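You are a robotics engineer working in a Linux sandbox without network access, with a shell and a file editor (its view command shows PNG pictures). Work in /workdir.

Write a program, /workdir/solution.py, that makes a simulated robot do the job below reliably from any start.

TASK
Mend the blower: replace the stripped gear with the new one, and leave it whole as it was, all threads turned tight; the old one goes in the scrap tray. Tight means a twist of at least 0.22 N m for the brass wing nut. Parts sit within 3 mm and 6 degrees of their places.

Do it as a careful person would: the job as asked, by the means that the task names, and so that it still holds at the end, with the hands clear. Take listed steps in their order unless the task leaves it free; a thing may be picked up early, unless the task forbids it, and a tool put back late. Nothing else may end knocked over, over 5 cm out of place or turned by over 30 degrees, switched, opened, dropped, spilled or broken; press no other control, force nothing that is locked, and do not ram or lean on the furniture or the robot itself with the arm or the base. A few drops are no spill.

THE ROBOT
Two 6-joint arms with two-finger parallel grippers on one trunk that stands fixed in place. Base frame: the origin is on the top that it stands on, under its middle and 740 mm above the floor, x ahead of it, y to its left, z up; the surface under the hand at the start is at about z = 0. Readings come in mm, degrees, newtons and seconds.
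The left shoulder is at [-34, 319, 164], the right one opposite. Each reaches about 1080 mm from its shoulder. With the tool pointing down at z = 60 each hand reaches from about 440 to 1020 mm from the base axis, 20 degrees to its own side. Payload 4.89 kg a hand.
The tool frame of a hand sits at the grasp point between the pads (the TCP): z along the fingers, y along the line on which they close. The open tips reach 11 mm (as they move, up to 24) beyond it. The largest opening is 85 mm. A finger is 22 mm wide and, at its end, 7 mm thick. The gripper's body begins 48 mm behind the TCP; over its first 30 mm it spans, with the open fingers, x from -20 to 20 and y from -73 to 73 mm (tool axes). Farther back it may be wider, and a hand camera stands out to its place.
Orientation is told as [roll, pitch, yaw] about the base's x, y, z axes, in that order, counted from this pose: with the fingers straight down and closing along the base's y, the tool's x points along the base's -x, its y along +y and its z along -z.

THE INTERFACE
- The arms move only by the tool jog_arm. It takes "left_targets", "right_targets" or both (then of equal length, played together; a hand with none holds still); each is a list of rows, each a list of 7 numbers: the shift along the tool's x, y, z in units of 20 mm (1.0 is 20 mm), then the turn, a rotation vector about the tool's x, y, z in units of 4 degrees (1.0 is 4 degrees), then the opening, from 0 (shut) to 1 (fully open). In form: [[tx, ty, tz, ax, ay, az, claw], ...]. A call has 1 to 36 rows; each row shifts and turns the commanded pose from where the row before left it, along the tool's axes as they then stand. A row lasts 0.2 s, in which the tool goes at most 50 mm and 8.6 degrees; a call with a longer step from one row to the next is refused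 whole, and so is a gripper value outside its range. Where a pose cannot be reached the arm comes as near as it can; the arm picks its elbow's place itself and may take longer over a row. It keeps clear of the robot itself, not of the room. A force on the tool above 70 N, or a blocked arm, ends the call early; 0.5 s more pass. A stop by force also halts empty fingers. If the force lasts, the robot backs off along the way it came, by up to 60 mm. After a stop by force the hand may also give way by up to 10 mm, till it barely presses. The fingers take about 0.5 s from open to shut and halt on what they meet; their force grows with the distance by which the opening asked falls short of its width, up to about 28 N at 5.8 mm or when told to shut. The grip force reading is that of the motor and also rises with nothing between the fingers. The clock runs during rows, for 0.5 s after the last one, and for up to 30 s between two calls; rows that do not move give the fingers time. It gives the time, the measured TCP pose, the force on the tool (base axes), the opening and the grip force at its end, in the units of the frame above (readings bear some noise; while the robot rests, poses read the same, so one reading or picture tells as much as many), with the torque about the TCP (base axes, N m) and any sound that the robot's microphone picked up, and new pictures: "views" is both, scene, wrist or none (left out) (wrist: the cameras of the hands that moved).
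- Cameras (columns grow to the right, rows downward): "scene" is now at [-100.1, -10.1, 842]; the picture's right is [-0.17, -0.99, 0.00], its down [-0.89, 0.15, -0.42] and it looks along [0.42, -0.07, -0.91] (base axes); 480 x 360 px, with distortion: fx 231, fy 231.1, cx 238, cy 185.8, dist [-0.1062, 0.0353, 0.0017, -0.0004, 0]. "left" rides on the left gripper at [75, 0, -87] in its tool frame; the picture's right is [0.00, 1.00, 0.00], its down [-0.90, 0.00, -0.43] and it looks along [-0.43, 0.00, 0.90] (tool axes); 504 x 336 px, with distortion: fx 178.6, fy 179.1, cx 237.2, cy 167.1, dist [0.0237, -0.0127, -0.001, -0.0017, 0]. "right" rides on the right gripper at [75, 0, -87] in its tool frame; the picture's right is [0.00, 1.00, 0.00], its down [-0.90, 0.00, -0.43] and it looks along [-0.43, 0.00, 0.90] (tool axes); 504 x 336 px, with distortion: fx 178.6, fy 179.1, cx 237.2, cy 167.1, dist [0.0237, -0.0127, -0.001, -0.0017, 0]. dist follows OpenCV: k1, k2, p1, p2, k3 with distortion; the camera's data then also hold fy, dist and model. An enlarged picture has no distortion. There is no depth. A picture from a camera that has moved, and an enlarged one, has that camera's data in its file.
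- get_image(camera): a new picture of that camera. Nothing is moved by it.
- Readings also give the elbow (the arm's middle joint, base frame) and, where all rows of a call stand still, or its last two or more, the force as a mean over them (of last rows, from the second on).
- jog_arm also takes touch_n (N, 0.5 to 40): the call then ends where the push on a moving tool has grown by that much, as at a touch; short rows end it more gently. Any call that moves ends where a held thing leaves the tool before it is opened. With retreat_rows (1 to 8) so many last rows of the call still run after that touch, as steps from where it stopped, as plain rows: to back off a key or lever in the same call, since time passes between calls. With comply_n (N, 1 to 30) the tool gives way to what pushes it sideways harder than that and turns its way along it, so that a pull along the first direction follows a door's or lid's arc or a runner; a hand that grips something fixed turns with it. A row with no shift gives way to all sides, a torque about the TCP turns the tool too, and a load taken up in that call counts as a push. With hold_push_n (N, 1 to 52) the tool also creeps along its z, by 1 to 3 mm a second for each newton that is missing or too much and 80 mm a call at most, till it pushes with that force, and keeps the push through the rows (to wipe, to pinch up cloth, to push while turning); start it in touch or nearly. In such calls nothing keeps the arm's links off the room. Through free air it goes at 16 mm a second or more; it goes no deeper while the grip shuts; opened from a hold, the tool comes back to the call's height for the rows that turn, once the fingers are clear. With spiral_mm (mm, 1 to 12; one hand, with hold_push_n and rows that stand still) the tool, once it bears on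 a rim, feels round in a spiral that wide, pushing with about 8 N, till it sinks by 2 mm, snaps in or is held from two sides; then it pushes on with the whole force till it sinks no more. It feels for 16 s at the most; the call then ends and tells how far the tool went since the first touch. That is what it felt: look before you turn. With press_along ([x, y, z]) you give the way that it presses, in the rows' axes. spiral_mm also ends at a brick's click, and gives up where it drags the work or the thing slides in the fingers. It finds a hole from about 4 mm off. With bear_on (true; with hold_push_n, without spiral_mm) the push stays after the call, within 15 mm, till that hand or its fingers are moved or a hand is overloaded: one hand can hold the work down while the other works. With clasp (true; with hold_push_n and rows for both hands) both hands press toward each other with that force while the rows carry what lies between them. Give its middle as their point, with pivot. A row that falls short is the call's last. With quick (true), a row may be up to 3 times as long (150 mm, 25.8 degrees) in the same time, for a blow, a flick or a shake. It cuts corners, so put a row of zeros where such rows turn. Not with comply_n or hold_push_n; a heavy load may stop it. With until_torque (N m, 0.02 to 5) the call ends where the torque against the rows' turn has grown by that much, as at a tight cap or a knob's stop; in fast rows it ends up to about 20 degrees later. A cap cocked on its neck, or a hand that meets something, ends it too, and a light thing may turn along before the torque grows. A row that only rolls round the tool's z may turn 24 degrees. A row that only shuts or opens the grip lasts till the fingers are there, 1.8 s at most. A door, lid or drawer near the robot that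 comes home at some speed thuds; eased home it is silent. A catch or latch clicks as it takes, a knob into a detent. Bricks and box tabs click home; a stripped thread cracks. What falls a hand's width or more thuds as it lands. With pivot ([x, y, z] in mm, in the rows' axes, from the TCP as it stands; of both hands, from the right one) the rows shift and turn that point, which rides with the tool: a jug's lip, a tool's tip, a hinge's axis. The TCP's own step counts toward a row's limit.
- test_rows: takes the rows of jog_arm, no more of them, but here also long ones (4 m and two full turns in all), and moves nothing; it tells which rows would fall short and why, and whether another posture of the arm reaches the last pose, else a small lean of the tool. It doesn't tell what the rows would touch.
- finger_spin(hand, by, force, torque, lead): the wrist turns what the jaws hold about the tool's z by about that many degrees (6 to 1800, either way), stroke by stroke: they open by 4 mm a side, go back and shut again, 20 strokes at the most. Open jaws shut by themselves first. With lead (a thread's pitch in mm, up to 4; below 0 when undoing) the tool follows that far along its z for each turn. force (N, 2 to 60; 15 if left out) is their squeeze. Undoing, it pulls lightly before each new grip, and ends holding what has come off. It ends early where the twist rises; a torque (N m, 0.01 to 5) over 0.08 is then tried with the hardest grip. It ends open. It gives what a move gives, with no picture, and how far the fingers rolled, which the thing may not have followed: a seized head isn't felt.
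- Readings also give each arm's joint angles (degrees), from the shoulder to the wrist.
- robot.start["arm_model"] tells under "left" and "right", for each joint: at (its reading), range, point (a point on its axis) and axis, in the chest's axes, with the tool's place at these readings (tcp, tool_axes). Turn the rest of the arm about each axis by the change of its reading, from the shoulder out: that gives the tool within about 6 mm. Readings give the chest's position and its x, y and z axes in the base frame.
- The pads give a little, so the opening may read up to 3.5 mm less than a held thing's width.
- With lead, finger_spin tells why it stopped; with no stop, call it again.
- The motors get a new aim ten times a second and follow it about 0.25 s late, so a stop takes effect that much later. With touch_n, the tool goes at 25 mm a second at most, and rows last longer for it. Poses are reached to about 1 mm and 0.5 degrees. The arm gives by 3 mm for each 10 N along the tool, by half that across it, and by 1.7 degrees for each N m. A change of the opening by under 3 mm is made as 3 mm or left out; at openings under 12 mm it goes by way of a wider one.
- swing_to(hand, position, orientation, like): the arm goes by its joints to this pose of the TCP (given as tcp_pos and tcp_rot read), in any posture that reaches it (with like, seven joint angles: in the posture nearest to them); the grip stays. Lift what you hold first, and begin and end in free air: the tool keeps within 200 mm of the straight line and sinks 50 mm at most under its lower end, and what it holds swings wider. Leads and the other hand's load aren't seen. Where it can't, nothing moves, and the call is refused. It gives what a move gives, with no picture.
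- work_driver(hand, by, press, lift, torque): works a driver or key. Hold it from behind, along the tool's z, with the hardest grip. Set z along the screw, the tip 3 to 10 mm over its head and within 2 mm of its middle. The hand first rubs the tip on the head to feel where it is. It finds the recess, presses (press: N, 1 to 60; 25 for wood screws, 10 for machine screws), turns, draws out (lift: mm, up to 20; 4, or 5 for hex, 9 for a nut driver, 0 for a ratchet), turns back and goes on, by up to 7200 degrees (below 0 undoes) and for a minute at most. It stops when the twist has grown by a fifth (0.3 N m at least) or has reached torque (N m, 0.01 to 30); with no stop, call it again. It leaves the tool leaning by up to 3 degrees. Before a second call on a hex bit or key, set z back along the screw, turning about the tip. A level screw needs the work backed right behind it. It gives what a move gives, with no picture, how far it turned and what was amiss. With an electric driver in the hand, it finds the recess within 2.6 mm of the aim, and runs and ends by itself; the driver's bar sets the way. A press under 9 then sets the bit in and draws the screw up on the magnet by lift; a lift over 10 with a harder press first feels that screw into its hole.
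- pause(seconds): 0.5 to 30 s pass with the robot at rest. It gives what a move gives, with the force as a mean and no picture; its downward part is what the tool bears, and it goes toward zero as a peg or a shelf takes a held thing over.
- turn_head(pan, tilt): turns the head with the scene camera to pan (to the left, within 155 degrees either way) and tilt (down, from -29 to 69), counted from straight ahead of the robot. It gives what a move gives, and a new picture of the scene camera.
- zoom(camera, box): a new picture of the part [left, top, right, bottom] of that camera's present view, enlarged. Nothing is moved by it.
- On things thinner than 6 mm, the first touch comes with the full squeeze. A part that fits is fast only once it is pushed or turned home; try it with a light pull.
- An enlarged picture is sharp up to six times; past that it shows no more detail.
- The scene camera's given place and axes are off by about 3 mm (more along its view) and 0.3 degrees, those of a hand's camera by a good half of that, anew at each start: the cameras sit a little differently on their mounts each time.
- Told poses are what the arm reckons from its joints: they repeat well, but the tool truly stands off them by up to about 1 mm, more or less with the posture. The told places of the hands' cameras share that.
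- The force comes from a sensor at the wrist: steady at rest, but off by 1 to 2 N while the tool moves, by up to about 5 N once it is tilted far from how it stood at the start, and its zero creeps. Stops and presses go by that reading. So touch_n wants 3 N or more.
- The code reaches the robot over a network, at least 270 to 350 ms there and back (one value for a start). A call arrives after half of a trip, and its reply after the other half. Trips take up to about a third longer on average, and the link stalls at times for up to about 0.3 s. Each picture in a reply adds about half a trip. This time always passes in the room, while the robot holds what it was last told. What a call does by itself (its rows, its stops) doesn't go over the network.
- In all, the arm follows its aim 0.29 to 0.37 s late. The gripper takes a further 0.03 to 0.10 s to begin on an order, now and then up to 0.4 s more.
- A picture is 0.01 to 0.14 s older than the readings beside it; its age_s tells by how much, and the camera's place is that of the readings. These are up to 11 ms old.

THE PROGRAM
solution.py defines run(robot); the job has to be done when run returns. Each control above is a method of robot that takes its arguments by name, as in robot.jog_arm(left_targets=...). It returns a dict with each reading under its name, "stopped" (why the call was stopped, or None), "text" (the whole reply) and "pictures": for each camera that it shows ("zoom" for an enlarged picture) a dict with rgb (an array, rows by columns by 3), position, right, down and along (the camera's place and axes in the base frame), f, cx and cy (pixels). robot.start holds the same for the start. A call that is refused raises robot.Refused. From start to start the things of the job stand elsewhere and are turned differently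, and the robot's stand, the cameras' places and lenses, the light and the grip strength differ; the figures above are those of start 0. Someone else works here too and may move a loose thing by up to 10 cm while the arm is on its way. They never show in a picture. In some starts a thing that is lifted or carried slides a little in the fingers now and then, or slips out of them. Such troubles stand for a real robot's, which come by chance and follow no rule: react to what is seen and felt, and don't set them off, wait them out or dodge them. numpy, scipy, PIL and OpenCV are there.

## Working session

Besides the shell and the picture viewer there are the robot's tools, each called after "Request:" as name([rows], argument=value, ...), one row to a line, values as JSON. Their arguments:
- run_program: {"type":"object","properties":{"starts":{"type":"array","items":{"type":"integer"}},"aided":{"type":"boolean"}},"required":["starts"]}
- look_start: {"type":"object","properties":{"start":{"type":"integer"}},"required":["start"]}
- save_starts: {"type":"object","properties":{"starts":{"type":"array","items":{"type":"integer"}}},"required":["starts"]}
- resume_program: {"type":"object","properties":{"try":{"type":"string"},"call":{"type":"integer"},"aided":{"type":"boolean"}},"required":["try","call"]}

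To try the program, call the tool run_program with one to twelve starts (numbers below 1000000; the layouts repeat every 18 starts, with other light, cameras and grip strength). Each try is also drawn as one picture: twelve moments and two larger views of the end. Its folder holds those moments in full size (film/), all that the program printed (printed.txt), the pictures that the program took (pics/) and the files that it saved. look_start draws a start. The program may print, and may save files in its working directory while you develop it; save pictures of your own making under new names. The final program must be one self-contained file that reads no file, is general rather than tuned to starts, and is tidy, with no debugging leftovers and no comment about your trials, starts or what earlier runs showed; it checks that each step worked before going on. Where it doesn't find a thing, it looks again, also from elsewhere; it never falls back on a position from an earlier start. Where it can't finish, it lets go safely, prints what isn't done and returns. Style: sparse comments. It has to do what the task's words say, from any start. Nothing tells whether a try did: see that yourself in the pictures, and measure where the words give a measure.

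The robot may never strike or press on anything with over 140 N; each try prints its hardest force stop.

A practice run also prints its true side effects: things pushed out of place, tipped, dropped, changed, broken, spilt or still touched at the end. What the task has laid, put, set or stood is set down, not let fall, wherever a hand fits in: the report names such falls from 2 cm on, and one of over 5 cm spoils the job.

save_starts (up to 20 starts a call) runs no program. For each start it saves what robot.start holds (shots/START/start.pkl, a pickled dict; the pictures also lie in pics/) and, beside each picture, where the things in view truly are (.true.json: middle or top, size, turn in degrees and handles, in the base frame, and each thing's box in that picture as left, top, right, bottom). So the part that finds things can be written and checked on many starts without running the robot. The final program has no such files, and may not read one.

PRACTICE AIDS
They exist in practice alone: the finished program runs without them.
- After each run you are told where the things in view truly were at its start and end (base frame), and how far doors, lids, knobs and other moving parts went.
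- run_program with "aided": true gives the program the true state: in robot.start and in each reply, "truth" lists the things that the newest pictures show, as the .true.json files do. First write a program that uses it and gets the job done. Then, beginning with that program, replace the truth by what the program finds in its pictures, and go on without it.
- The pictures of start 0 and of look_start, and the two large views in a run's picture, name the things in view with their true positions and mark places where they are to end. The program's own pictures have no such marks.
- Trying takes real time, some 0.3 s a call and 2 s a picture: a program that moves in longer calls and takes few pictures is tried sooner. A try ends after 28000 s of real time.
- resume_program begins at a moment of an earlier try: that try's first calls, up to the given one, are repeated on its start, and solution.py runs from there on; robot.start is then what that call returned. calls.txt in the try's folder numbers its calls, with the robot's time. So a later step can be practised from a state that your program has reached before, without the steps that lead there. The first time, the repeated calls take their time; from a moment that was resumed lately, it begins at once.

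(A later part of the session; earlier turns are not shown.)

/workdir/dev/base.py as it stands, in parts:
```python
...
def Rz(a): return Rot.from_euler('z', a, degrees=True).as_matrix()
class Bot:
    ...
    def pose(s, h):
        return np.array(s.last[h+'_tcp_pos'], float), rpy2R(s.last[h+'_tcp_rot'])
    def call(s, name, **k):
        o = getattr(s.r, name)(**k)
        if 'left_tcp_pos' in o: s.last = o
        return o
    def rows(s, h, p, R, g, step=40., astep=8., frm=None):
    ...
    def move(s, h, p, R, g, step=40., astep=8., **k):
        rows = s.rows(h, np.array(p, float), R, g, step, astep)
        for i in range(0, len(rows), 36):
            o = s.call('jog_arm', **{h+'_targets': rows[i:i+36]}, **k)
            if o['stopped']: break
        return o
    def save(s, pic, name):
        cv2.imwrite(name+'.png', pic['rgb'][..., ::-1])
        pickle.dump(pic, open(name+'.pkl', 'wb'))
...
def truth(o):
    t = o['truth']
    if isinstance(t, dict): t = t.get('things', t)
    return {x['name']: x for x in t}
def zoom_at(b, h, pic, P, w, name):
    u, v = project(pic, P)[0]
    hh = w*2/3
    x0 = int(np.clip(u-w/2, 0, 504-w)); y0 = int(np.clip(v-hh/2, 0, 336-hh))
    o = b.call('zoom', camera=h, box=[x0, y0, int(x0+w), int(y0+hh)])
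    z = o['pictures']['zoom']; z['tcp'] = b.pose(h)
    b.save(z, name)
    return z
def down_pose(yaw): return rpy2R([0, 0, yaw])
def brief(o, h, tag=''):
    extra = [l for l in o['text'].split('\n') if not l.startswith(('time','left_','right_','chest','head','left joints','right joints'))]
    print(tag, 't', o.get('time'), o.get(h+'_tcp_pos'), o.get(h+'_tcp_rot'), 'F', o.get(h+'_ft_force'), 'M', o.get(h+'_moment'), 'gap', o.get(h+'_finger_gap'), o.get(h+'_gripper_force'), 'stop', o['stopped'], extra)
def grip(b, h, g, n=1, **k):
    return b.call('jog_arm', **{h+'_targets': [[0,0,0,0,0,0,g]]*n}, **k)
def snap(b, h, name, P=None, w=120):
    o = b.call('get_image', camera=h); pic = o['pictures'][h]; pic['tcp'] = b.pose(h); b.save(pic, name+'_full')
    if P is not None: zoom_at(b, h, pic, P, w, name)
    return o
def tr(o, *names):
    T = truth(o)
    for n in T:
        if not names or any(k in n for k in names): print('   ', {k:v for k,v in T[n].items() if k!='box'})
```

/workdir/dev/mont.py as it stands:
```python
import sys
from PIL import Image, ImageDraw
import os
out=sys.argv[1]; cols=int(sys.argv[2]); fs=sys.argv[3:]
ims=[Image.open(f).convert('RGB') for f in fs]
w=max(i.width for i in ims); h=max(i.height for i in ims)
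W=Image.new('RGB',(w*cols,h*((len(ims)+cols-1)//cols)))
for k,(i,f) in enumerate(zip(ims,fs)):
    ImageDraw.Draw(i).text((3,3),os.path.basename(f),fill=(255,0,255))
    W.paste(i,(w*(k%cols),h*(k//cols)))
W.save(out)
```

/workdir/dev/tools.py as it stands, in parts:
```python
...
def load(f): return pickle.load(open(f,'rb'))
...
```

View /tmp/m.png

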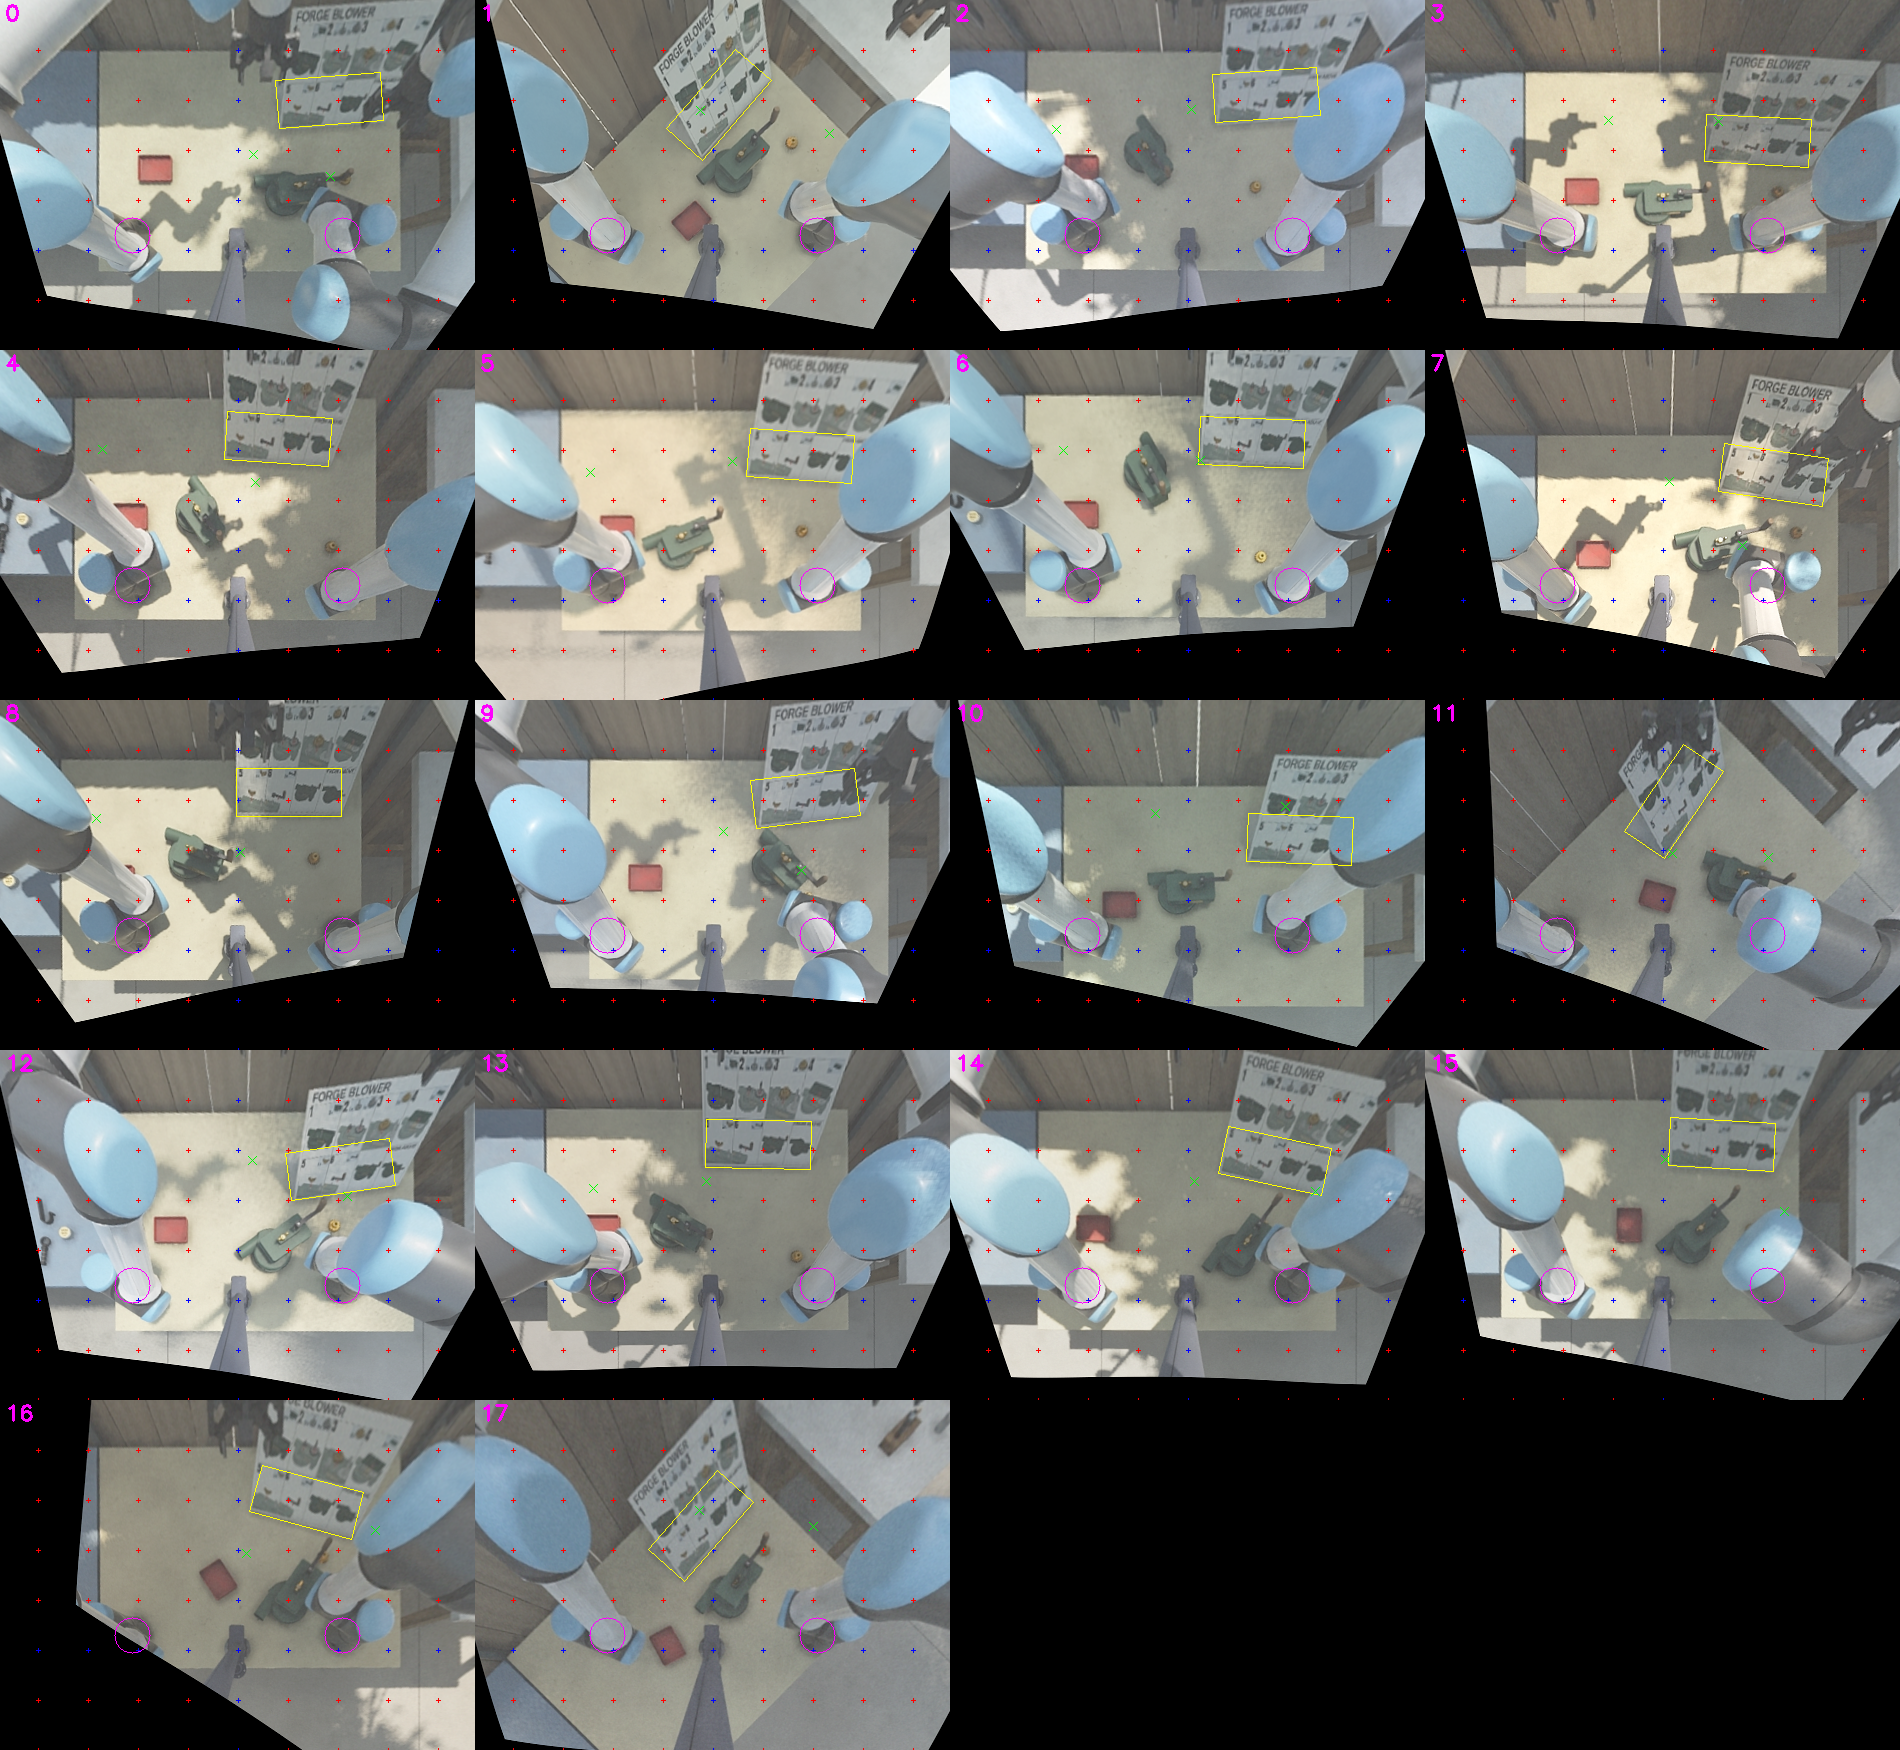

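```bash
cd /workdir; cat dev/base.py > solution.py; cat >> solution.py <<'EOF'
import re
def longrow(p0,Ra,p,R,g,rv=None):
    if rv is None: rv = Rot.from_matrix(Ra.T @ R).as_rotvec(degrees=True)
    return [float(x) for x in [*(Ra.T@(p-p0)/20), *(rv/4), g]]
def run(robot):
    b = Bot(robot)
    o = b.move('left', [330,620,420], down_pose(30), 1); brief(o,'left')
    o = b.move('right', [520,-350,330], down_pose(0), 0.5); brief(o,'right')
    out=[]
    def test(tag, poses, g=0.5):
        p0,R0_=b.pose('right'); rows=[]
        for p,R in poses:
            rows.append(longrow(p0,R0_,np.array(p,float),R,g)); p0,R0_=np.array(p,float),R
        try: o=robot.test_rows(right_targets=rows); t=o['text']
        except robot.Refused as e: t='refused '+str(e); o={}
        out.append((tag,poses,t))
        if len(out)<4: print(tag,o)
    def planar(j1,d,z,rel,tilt):
        p=np.array([60,-420,0])+Rz(j1)@[d,134,z]
        return p, Rz(j1)@Rot.from_euler('y',tilt,degrees=True).as_matrix()@down_pose(rel)
    for j1 in (0,):
      for z in (25,100,150,230,400):
        for rel in (0,45,90,-45,-90,135,-135,170):
          for tilt in ((0,15,30,45) if z<120 and rel in(0,90,-90,170) else (0,)):
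            test(('in',j1,z,rel,tilt),[planar(j1,d,z,rel,tilt) for d in range(380,20,-10)])
    for z in (25,100,150,230,330):
        test(('out',0,z,0,0),[planar(0,d,z,0,0) for d in range(700,1050,10)])
        for d in (180,240,300,400,500,600,700,800,860):
            test(('ccw',d,z),[planar(j1,d,z,0,0) for j1 in range(0,105,3)])
        for d in (160,200,240,300,400):
            test(('cw',d,z),[planar(j1,d,z,0,0) for j1 in range(0,-140,-4)])
    pickle.dump(out,open('reach.pkl','wb'))
EOF
```

```text
(no output)
```

Request:
run_program(starts=[4], aided=true)

```text
start 4: the program ran to its end; ended at 47 s after 141 calls; force stops 0; side effects: none; picture: runs/007_start4/film.png
truly, at the start (base frame, mm): blower housing middle [328.0, 147.0, 58.0], turned -144.0 degrees; new gear middle [214.0, -368.0, 13.0], turned -89.0 degrees; crank wheel middle [263.0, 108.0, 97.0], turned -144.0 degrees; gear cover middle [293.0, 130.0, 92.0], turned -144.0 degrees; hand crank middle [228.0, 83.0, 153.0], turned -144.0 degrees; brass wing nut middle [310.0, 142.0, 113.0], turned -144.0 degrees; scrap tray top [327.0, 420.0, 4.0], turned -90.0 degrees; leaflet middle [645.0, -163.0, 133.0], turned -94.0 degrees; scrap tray middle [327.0, 420.0, 12.0], turned -90.0 degrees
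truly, at the end (base frame, mm): blower housing middle [328.0, 147.0, 58.0], turned -144.0 degrees; new gear middle [214.0, -368.0, 13.0], turned -89.0 degrees; gear cover middle [293.0, 130.0, 92.0], turned -144.0 degrees; hand crank middle [228.0, 83.0, 153.0], turned -144.0 degrees; brass wing nut middle [310.0, 142.0, 113.0], turned -144.0 degrees; leaflet middle [645.0, -163.0, 133.0], turned -94.0 degrees
 'centre': [263.0, 108.0, 97.0], 'size': [74.0, 74.0, 86.0], 'yaw': -144.0, 'tilt': 0, 'foot_top_z': [54.0, 141.0]}, {'name': 'gear cover', 'centre': [293.0, 130.0, 92.0], 'size': [172.0, 96.0, 20.0], 'yaw': -144.0, 'tilt': 0, 'foot_top_z': [82.0, 102.0]}, {'name': 'hand crank', 'centre': [228.0, 83.0, 153.0], 'size': [104.0, 22.0, 62.0], 'yaw': -144.0, 'tilt': 3, 'foot_top_z': [120.0, 187.0]}, {'name': 'brass wing nut', 'centre': [310.0, 142.0, 113.0], 'size': [42.0, 19.0, 21.0], 'yaw': -144.0, 'tilt': 0, 'foot_top_z': [102.0, 123.0]}, {'name': 'scrap tray', 'top': [327.0, 420.0, 4.0], 'size': [120.0, 90.0], 'yaw': -90.0}, {'name': 'leaflet', 'centre': [645.0, -163.0, 133.0], 'size': [420.0, 193.0, 265.0], 'yaw': -94.0, 'tilt': 0, 'foot_top_z': [0.0, 265.0]}], 'pictures': {}}
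('in', 0, 25, 0, 30) {'stopped': None, 'text': "right hand would fall short: row 28, 29, 30, 31, 32, 33, 34, 35, 36 (row 28: the arm would meet the robot's body; short by 10.0 mm and 0.0 degrees; no clear posture reaches the last pose from here; it does with the tool turned by [-26.0, 0.0, 15.0] degrees about the base axes)", 'right hand would fall short': "row 28, 29, 30, 31, 32, 33, 34, 35, 36 (row 28: the arm would meet the robot's body; short by 10.0 mm and 0.0 degrees; no clear posture reaches the last pose from here; it does with the tool turned by [-26.0, 0.0, 15.0] degrees about the base axes)", 'truth': [{'name': 'blower housing', 'centre': [328.0, 147.0, 58.0], 'size': [248.0, 171.0, 116.0], 'yaw': -144.0, 'tilt': 0, 'foot_top_z': [0.0, 116.0]}, {'name': 'new gear', 'centre': [214.0, -368.0, 13.0], 'size': [49.0, 49.0, 25.0], 'yaw': -89.0, 'tilt': 0, 'foot_top_z': [0.0, 25.0]}, {'name': 'crank wheel', 'centre': [263.0, 108.0, 97.0], 'size': [74.0, 74.0, 86.0], 'yaw': -144.0, 'tilt': 0, 'foot_top_z': [54.0, 141.0]}, {'name': 'gear cover', 'centre': [293.0, 130.0, 92.0], 'size': [172.0, 96.0, 20.0], 'yaw': -144.0, 'tilt': 0, 'foot_top_z': [82.0, 102.0]}, {'name': 'hand crank', 'centre': [228.0, 83.0, 153.0], 'size': [104.0, 22.0, 62.0], 'yaw': -144.0, 'tilt': 3, 'foot_top_z': [120.0, 187.0]}, {'name': 'brass wing nut', 'centre': [310.0, 142.0, 113.0], 'size': [42.0, 19.0, 21.0], 'yaw': -144.0, 'tilt': 0, 'foot_top_z': [102.0, 123.0]}, {'name': 'scrap tray', 'top': [327.0, 420.0, 4.0], 'size': [120.0, 90.0], 'yaw': -90.0}, {'name': 'leaflet', 'centre': [645.0, -163.0, 133.0], 'size': [420.0, 193.0, 265.0], 'yaw': -94.0, 'tilt': 0, 'foot_top_z': [0.0, 265.0]}], 'pictures': {}}
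```

```bash
cd /workdir; python3 - <<'EOF'
import pickle,re
out=pickle.load(open('runs/007_start4/reach.pkl','rb'))
for tag,poses,t in out:
    m=re.search(r'row (\d+)',t)
    k=int(m.group(1))-1 if m else None
    lim=None
    if k is not None:
        lim={'in':380-10*k,'out':700+10*k,'ccw':3*k,'cw':-4*k}[tag[0]]
    why=re.search(r'\(row \d+: ([^;]*)',t)
    print(tag,lim,why.group(1).replace('the arm would meet','meet') if why else t[:80])
EOF
```

```text
('in', 0, 25, 0, 0) 210 meet the robot's body
('in', 0, 25, 0, 15) 150 meet the robot's body
('in', 0, 25, 0, 30) 110 meet the robot's body
('in', 0, 25, 0, 45) 80 meet the robot's body
('in', 0, 25, 45, 0) 210 meet the robot's body
('in', 0, 25, 90, 0) 210 meet the robot's body
('in', 0, 25, 90, 15) 120 meet the robot's body
('in', 0, 25, 90, 30) 90 meet the robot's body
('in', 0, 25, 90, 45) 70 meet the robot's body
('in', 0, 25, -45, 0) 210 meet the robot's body
('in', 0, 25, -90, 0) 210 meet the robot's body
('in', 0, 25, -90, 15) 120 meet the robot's body
('in', 0, 25, -90, 30) 90 meet the robot's body
('in', 0, 25, -90, 45) 70 meet the robot's body
('in', 0, 25, 135, 0) 210 meet the robot's body
('in', 0, 25, -135, 0) 210 meet the robot's body
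('in', 0, 25, 170, 0) 200 meet the robot's body
('in', 0, 25, 170, 15) 120 meet the robot's body
('in', 0, 25, 170, 30) 80 meet the robot's body
('in', 0, 25, 170, 45) 50 meet the robot's body
('in', 0, 100, 0, 0) 170 meet the robot's body
('in', 0, 100, 0, 15) 130 meet the robot's body
('in', 0, 100, 0, 30) 90 meet the robot's body
('in', 0, 100, 0, 45) 70 meet the robot's body
('in', 0, 100, 45, 0) 130 meet the robot's body
('in', 0, 100, 90, 0) 150 meet the robot's body
('in', 0, 100, 90, 15) 130 meet the robot's body
('in', 0, 100, 90, 30) 110 meet the robot's body
('in', 0, 100, 90, 45) 100 meet the robot's body
('in', 0, 100, -45, 0) 130 meet the robot's body
('in', 0, 100, -90, 0) 150 meet the robot's body
('in', 0, 100, -90, 15) 130 meet the robot's body
('in', 0, 100, -90, 30) 110 meet the robot's body
('in', 0, 100, -90, 45) 100 meet the robot's body
('in', 0, 100, 135, 0) 130 meet the robot's body
('in', 0, 100, -135, 0) 130 meet the robot's body
('in', 0, 100, 170, 0) 130 meet the robot's body
('in', 0, 100, 170, 15) 110 meet the robot's body
('in', 0, 100, 170, 30) 80 meet the robot's body
('in', 0, 100, 170, 45) 70 meet the robot's body
('in', 0, 150, 0, 0) 130 meet the robot's body
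('in', 0, 150, 45, 0) 120 meet the robot's body
('in', 0, 150, 90, 0) 130 meet the robot's body
('in', 0, 150, -45, 0) 120 meet the robot's body
('in', 0, 150, -90, 0) 130 meet the robot's body
('in', 0, 150, 135, 0) 120 meet the robot's body
('in', 0, 150, -135, 0) 120 meet the robot's body
('in', 0, 150, 170, 0) 90 meet the robot's body
('in', 0, 230, 0, 0) 80 meet the robot's body
('in', 0, 230, 45, 0) 100 meet the robot's body
('in', 0, 230, 90, 0) 100 meet the robot's body
('in', 0, 230, -45, 0) 90 meet the robot's body
('in', 0, 230, -90, 0) 100 meet the robot's body
('in', 0, 230, 135, 0) 90 meet the robot's body
('in', 0, 230, -135, 0) 100 meet the robot's body
('in', 0, 230, 170, 0) 80 meet the robot's body
('in', 0, 400, 0, 0) None every row is in reach
('in', 0, 400, 45, 0) None every row is in reach
('in', 0, 400, 90, 0) None every row is in reach
('in', 0, 400, -45, 0) None every row is in reach
('in', 0, 400, -90, 0) None every row is in reach
('in', 0, 400, 135, 0) None every row is in reach
('in', 0, 400, -135, 0) None every row is in reach
('in', 0, 400, 170, 0) None every row is in reach
('out', 0, 25, 0, 0) 920 joint 3 at its end (1 is at the shoulder)
('ccw', 180, 25) 0 meet the robot's body
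('ccw', 240, 25) None every row is in reach
('ccw', 300, 25) None every row is in reach
('ccw', 400, 25) 66 meet the robot's body
('ccw', 500, 25) 78 meet the robot's body
('ccw', 600, 25) 96 meet the robot's body
('ccw', 700, 25) 63 meet the other arm
('ccw', 800, 25) 66 meet the other arm
('ccw', 860, 25) 66 meet the other arm
('cw', 160, 25) 0 meet the robot's body
('cw', 200, 25) 0 meet the robot's body
('cw', 240, 25) None every row is in reach
('cw', 300, 25) None every row is in reach
('cw', 400, 25) None every row is in reach
('out', 0, 100, 0, 0) 910 joint 3 at its end (1 is at the shoulder)
('ccw', 180, 100) None every row is in reach
('ccw', 240, 100) None every row is in reach
('ccw', 300, 100) None every row is in reach
('ccw', 400, 100) 72 meet the robot's body
('ccw', 500, 100) 81 meet the robot's body
('ccw', 600, 100) 69 meet the other arm
('ccw', 700, 100) 60 meet the other arm
('ccw', 800, 100) 63 meet the other arm
('ccw', 860, 100) 66 meet the other arm
('cw', 160, 100) 0 meet the robot's body
('cw', 200, 100) None every row is in reach
('cw', 240, 100) None every row is in reach
('cw', 300, 100) None every row is in reach
('cw', 400, 100) None every row is in reach
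('out', 0, 150, 0, 0) 890 joint 3 at its end (1 is at the shoulder)
('ccw', 180, 150) None every row is in reach
('ccw', 240, 150) None every row is in reach
('ccw', 300, 150) None every row is in reach
('ccw', 400, 150) 75 meet the robot's body
('ccw', 500, 150) 81 meet the robot's body
('ccw', 600, 150) 69 meet the other arm
('ccw', 700, 150) 60 meet the other arm
('ccw', 800, 150) 63 meet the other arm
('ccw', 860, 150) 66 meet the other arm
('cw', 160, 150) None every row is in reach
('cw', 200, 150) None every row is in reach
('cw', 240, 150) None every row is in reach
('cw', 300, 150) None every row is in reach
('cw', 400, 150) None every row is in reach
('out', 0, 230, 0, 0) 870 joint 3 at its end (1 is at the shoulder)
('ccw', 180, 230) None every row is in reach
('ccw', 240, 230) None every row is in reach
('ccw', 300, 230) None every row is in reach
('ccw', 400, 230) 75 meet the robot's body
('ccw', 500, 230) 66 meet the other arm
('ccw', 600, 230) 63 meet the other arm
('ccw', 700, 230) 63 meet the other arm
('ccw', 800, 230) 66 meet the other arm
('ccw', 860, 230) 72 meet the robot's body
('cw', 160, 230) None every row is in reach
('cw', 200, 230) None every row is in reach
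('cw', 240, 230) None every row is in reach
('cw', 300, 230) None every row is in reach
('cw', 400, 230) None every row is in reach
('out', 0, 330, 0, 0) 820 joint 3 at its end (1 is at the shoulder)
('ccw', 180, 330) None every row is in reach
('ccw', 240, 330) None every row is in reach
('ccw', 300, 330) None every row is in reach
('ccw', 400, 330) 78 meet the robot's body
('ccw', 500, 330) 66 meet the other arm
('ccw', 600, 330) 63 meet the other arm
('ccw', 700, 330) 63 meet the other arm
('ccw', 800, 330) 66 meet the other arm
('ccw', 860, 330) 0 joint 3 at its end (1 is at the shoulder)
('cw', 160, 330) None every row is in reach
('cw', 200, 330) None every row is in reach
('cw', 240, 330) None every row is in reach
('cw', 300, 330) None every row is in reach
('cw', 400, 330) None every row is in reach
```

```bash
cd /workdir; cat dev/base.py > solution.py; cat >> solution.py <<'EOF'
def run(robot):
    b = Bot(robot)
    yaw = -110; ax = Rz(yaw)
    W = lambda x, y, z: np.array([337, 158, 0]) + ax @ [x, y, z]
    def views(h, name, c, specs, w):
        for k,(tyaw, back, tz) in enumerate(specs):
            R = down_pose(tyaw)
            p = np.array([c[0],c[1],tz]) - R @ [75-back,0,0]
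            o = b.move(h, p, R, 1.0, views='wrist'); brief(o,h,name)
            pic = o['pictures'][h]; pic['tcp']=b.pose(h); b.save(pic, f'{name}{k}_full')
            z = zoom_at(b, h, pic, c, w, f'{name}{k}')
        z['truth']=truth(o); b.save(z, f'{name}{k}')
    h='right'
    o = b.move(h, [400,-250,420], down_pose(0), 1); brief(o,h)
    o = b.move(h, [400,-250,150], down_pose(0), 1); brief(o,h)
    views(h,'gear',[360,-306,13],[(0,0,80),(0,75,60),(90,0,80),(90,100,40),(-90,0,80),(-90,60,80)],100)
    o = b.call('zoom', camera=h, box=[140,170,340,303]); z=o['pictures']['zoom']; z['tcp']=b.pose(h); z['gap']=b.last[h+'_finger_gap']; b.save(z,'fing_r')
    o = b.move(h, [400,-250,250], down_pose(0), 1); brief(o,h)
    o = b.move(h, [260,-286,650], down_pose(0), 1, views='both'); brief(o,h)
    b.save(o['pictures'][h],'high_r'); b.save(o['pictures']['scene'],'high_s')
    o = b.move(h, [260,-286,650], down_pose(90), 1, views='wrist'); brief(o,h)
    b.save(o['pictures'][h],'high_r2')
    h='left'
    R=down_pose(-110)
    o = b.move(h, W(0,0,170), down_pose(-20), 0.45); brief(o,h)
    o = b.move(h, W(0,0,170), R, 0.45); brief(o,h)
    o = b.move(h, W(0,0,125), R, 0.45); brief(o,h)
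    o = b.move(h, W(0,0,91), R, 0.45, touch_n=4); brief(o,h)
    o = grip(b,h,0); brief(o,h,'shut')
    tr(snap(b,h,'oldheld0',W(0,0,75),120),'stripped')
    p,R=b.pose(h)
    for dz in (10,30,70):
        o = b.move(h, p+[0,0,dz], R, 0, step=6); brief(o,h,'lift')
    tr(snap(b,h,'oldheld1',W(0,0,145),120),'stripped','wheel','pinion')
    o = b.move(h, p+[0,0,100], R, 0)
    R=down_pose(0)
    o = b.move(h, [420,420,190], R, 0); brief(o,h)
    o = b.move(h, [420,420,50], R, 0); brief(o,h)
    o = b.move(h, [420,420,25], R, 0, touch_n=3); brief(o,h,'set')
    o = grip(b,h,0.5)
    o = b.move(h, [420,420,120], R, 1); brief(o,h)
    views(h,'tray',[277,470,12],[(0,0,150),(-60,-30,150),(60,-30,150)],250)
    o = b.move(h, [450,400,150], R, 1)
    views(h,'nut',[360,340,10],[(0,0,75),(0,75,50),(90,80,45),(-90,0,75)],90)
    o = b.move(h, [450,350,150], down_pose(-90), 1)
    views(h,'crank',[479,265,20],[(-90,0,130),(-90,100,130),(0,0,130),(0,130,130),(90,0,130)],200)
    o = b.move(h, [500,200,220], down_pose(0), 1)
    views(h,'cover',[460,73,10],[(0,0,190),(45,0,170),(-60,60,190),(-136,0,190)],220)
    views(h,'open',W(20,0,80),[(-110,0,190),(-20,120,170),(70,60,170)],230)
EOF
```

```text
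(no output)
```

Request:
resume_program(try="006_start8", call=97, aided=true)

```text
start 8: the program ran to its end; ended at 459 s after 77 calls; force stops 0; side effects: none; picture: runs/008_start8/film.png
truly, at the start (base frame, mm): blower housing middle [350.0, 173.0, 58.0], turned -110.0 degrees; new gear middle [360.0, -306.0, 13.0], turned -92.0 degrees; crank wheel middle [317.0, 104.0, 97.0], turned -110.0 degrees; gear cover middle [330.0, 140.0, 92.0], turned -110.0 degrees; hand crank middle [303.0, 64.0, 153.0], turned -110.0 degrees; brass wing nut middle [337.0, 158.0, 113.0], turned -110.0 degrees; scrap tray top [277.0, 470.0, 4.0], turned -90.0 degrees; leaflet middle [632.0, -206.0, 133.0], turned -90.0 degrees
truly, at the end (base frame, mm): blower housing middle [350.0, 173.0, 58.0], turned -110.0 degrees; fan pinion middle [350.0, 193.0, 67.0], turned -110.0 degrees; new gear middle [360.0, -306.0, 13.0], turned -92.0 degrees; crank wheel middle [317.0, 104.0, 97.0], turned -110.0 degrees; gear cover middle [460.0, 73.0, 10.0], turned -136.0 degrees; hand crank middle [479.0, 255.0, 28.0], turned -87.0 degrees; brass wing nut middle [267.0, 375.0, 11.0], turned -93.0 degrees; stripped gear middle [420.0, 420.0, 13.0], turned 0.0 degrees; scrap tray top [277.0, 470.0, 4.0], turned -90.0 degrees; scrap tray middle [277.0, 470.0, 12.0], turned -90.0 degrees
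ne []
tray t 396.4 [328.9, 561.9, 150.3] [0.2, 0.2, 60.1] F [0.6, 0.0, -0.2] M [-0.02, 0.07, -0.02] gap 85.3 0.0 stop None []
nut t 401.3 [435.0, 339.3, 75.5] [-0.3, -0.3, -0.2] F [0.1, -0.3, 0.1] M [0.04, 0.02, -0.01] gap 85.3 0.0 stop None []
nut t 403.5 [360.3, 340.4, 49.9] [0.0, -0.4, -0.2] F [0.8, 0.3, -0.3] M [-0.04, 0.1, -0.01] gap 85.3 0.0 stop None []
nut t 407.6 [360.2, 335.1, 45.1] [0.2, 0.2, 90.3] F [0.1, 0.2, -0.4] M [-0.03, 0.02, -0.01] gap 85.3 0.1 stop None []
nut t 411.9 [359.8, 301.8, 58.9] [0.1, -0.3, 178.5] F [0.4, 0.1, 0.2] M [-0.04, 0.06, 0.0] gap 85.3 0.0 stop None ['left hand out of reach, approached as far as the arm can: row 12 (row 12: joint 6 at its end (1 is at the shoulder); short by 3.0 mm and 6.0 degrees)']
crank t 415.1 [360.6, 303.2, 59.9] [0.6, -0.2, 178.9] F [0.7, 0.7, -0.7] M [-0.11, 0.1, -0.01] gap 85.3 0.0 stop None ['left hand out of reach, approached as far as the arm can: row 1 (row 1: joint 6 at its end (1 is at the shoulder); short by 15.0 mm and 7.0 degrees)']
crank t 417.0 [361.6, 304.2, 61.2] [0.6, -0.2, 179.4] F [0.5, -0.1, 0.3] M [0.01, 0.07, -0.01] gap 85.3 0.0 stop None ['left hand out of reach, approached as far as the arm can: row 1 (row 1: joint 6 at its end (1 is at the shoulder); short by 11.0 mm and 7.0 degrees)']
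crank t 423.4 [553.9, 264.9, 128.5] [-0.1, 0.0, -0.1] F [0.5, 0.0, 0.5] M [-0.01, 0.07, -0.01] gap 85.3 0.1 stop None []
crank t 426.0 [423.3, 265.4, 130.5] [-0.1, -0.1, -0.1] F [0.4, 0.6, 0.4] M [-0.08, 0.05, 0.0] gap 85.3 0.0 stop None []
crank t 430.1 [480.0, 339.8, 130.3] [0.3, 0.1, 90.0] F [-0.1, 0.3, -0.2] M [-0.06, -0.04, -0.02] gap 85.3 0.1 stop None []
cover t 436.1 [534.8, 72.6, 189.4] [0.3, 0.0, 0.2] F [0.6, -0.1, -0.2] M [-0.02, 0.09, 0.0] gap 85.3 0.0 stop None []
cover t 439.1 [513.1, 127.0, 170.5] [-0.2, 0.3, 44.9] F [0.1, 0.0, -0.2] M [-0.01, -0.01, 0.0] gap 85.3 0.0 stop None []
cover t 443.6 [468.0, 59.2, 189.6] [0.2, 0.1, -59.8] F [-0.1, -0.2, -0.3] M [0.03, -0.01, -0.02] gap 85.3 0.2 stop None []
cover t 447.4 [405.4, 20.9, 191.2] [0.0, 0.0, -136.1] F [1.1, 0.4, -0.2] M [-0.06, 0.14, -0.02] gap 85.3 0.1 stop None []
open t 450.0 [304.2, 68.3, 190.0] [-0.2, -0.2, -109.8] F [0.5, -0.3, 0.2] M [0.04, 0.07, 0.0] gap 85.3 0.0 stop None []
open t 454.2 [288.3, 155.7, 169.4] [-0.2, 0.0, -20.2] F [0.6, -0.4, -0.2] M [0.05, 0.06, 0.0] gap 85.3 0.0 stop None []
open t 458.4 [335.6, 153.1, 170.1] [0.1, -0.1, 70.3] F [0.4, 0.1, -0.1] M [-0.04, 0.04, -0.01] gap 85.3 0.1 stop None []
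```

```bash
cd /workdir/runs/008_start8; cut -c1-200 printed.txt | sed -n 9,30p; python3 ../../dev/mont.py /tmp/m.png 4 gear?.png fing_r.png high*.png oldheld?.png tray?.png nut0.png nut1.png crank[234].png
```

```text
 t 347.3 [400.2, -250.7, 250.9] [0.2, -0.2, 0.1] F [-0.3, 0.1, -0.3] M [-0.02, -0.06, 0.0] gap 85.3 0.0 stop None []
 t 350.5 [260.1, -286.5, 649.7] [0.2, -0.2, 0.0] F [-0.2, -0.2, 0.0] M [0.02, -0.04, 0.02] gap 85.3 0.0 stop None []
 t 354.3 [260.4, -286.5, 649.6] [0.3, 0.2, 90.1] F [-0.6, 0.1, 0.5] M [-0.03, -0.08, 0.02] gap 85.3 0.0 stop None []
 t 358.0 [337.0, 158.1, 169.9] [0.1, -0.3, -20.1] F [0.6, 0.8, -0.1] M [-0.12, 0.09, 0.0] gap 38.0 0.0 stop None []
 t 361.4 [337.2, 158.1, 169.7] [0.0, -0.3, -110.0] F [0.8, 0.7, -0.1] M [-0.11, 0.12, -0.01] gap 38.0 0.0 stop None []
 t 362.9 [336.2, 157.9, 124.6] [0.0, -0.2, -109.8] F [0.5, 0.1, -0.4] M [-0.05, 0.06, 0.01] gap 38.0 0.0 stop None []
 t 365.3 [337.1, 158.2, 91.8] [-0.3, 0.2, -109.8] F [0.4, 0.1, -0.1] M [-0.03, 0.05, 0.01] gap 38.0 0.1 stop None []
shut t 366.7 [337.2, 158.2, 91.9] [-0.2, 0.2, -109.8] F [0.1, 0.8, 0.1] M [-0.11, 0.08, -0.01] gap 23.9 26.6 stop None []
    {'name': 'stripped gear', 'centre': [337.0, 158.0, 67.0], 'size': [49.0, 49.0, 25.0], 'yaw': -110.0, 'tilt': 0, 'foot_top_z': [54.0, 79.0]}
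lift t 369.3 [337.2, 158.4, 101.1] [-0.3, 0.2, -109.8] F [1.3, 0.7, -2.5] M [-0.13, 0.13, -0.02] gap 23.9 26.7 stop None []
lift t 371.1 [337.2, 158.3, 122.5] [-0.2, 0.2, -109.8] F [0.4, 0.1, -1.9] M [-0.02, 0.04, -0.02] gap 23.9 26.6 stop None []
lift t 373.5 [336.8, 158.4, 161.4] [-0.2, 0.2, -109.8] F [0.8, 0.6, -1.4] M [-0.11, 0.1, -0.01] gap 23.9 26.6 stop None []
    {'name': 'fan pinion', 'centre': [350.0, 193.0, 67.0], 'size': [33.0, 33.0, 25.0], 'yaw': -110.0, 'tilt': 0, 'foot_top_z': [54.0, 79.0]}
    {'name': 'crank wheel', 'centre': [317.0, 104.0, 97.0], 'size': [74.0, 74.0, 86.0], 'yaw': -110.0, 'tilt': 0, 'foot_top_z': [54.0, 141.0]}
    {'name': 'stripped gear', 'centre': [337.0, 159.0, 136.0], 'size': [49.0, 49.0, 25.0], 'yaw': -110.0, 'tilt': 0, 'foot_top_z': [124.0, 149.0]}
 t 379.7 [421.6, 419.6, 190.2] [0.1, -0.3, -0.1] F [0.2, -0.2, -1.7] M [0.03, 0.0, -0.01] gap 23.9 26.5 stop None []
 t 381.6 [418.9, 419.5, 50.4] [0.0, 0.1, -0.1] F [0.0, 0.1, -1.7] M [-0.02, -0.01, 0.01] gap 23.9 26.6 stop None []
set t 383.4 [420.3, 419.9, 38.1] [0.0, 0.1, -0.1] F [0.5, 0.6, -2.3] M [-0.1, 0.08, 0.01] gap 23.9 27.0 stop stopped in row 1 (left hand): the force on the tool changed by as much as was asked; the co
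 t 386.4 [419.6, 420.0, 120.0] [0.0, 0.0, -0.1] F [-0.3, 1.0, -0.2] M [-0.17, -0.05, -0.01] gap 85.3 0.2 stop None []
tray t 388.1 [351.9, 470.1, 149.5] [-0.1, -0.1, -0.1] F [0.5, 0.3, 0.1] M [-0.04, 0.05, -0.02] gap 85.3 0.0 stop None []
tray t 391.5 [329.9, 378.7, 150.5] [0.0, -0.2, -60.0] F [0.3, 0.6, -0.2] M [-0.09, 0.03, -0.03] gap 85.3 0.1 stop None []
tray t 396.4 [328.9, 561.9, 150.3] [0.2, 0.2, 60.1] F [0.6, 0.0, -0.2] M [-0.02, 0.07, -0.02] gap 85.3 0.0 stop None []
```

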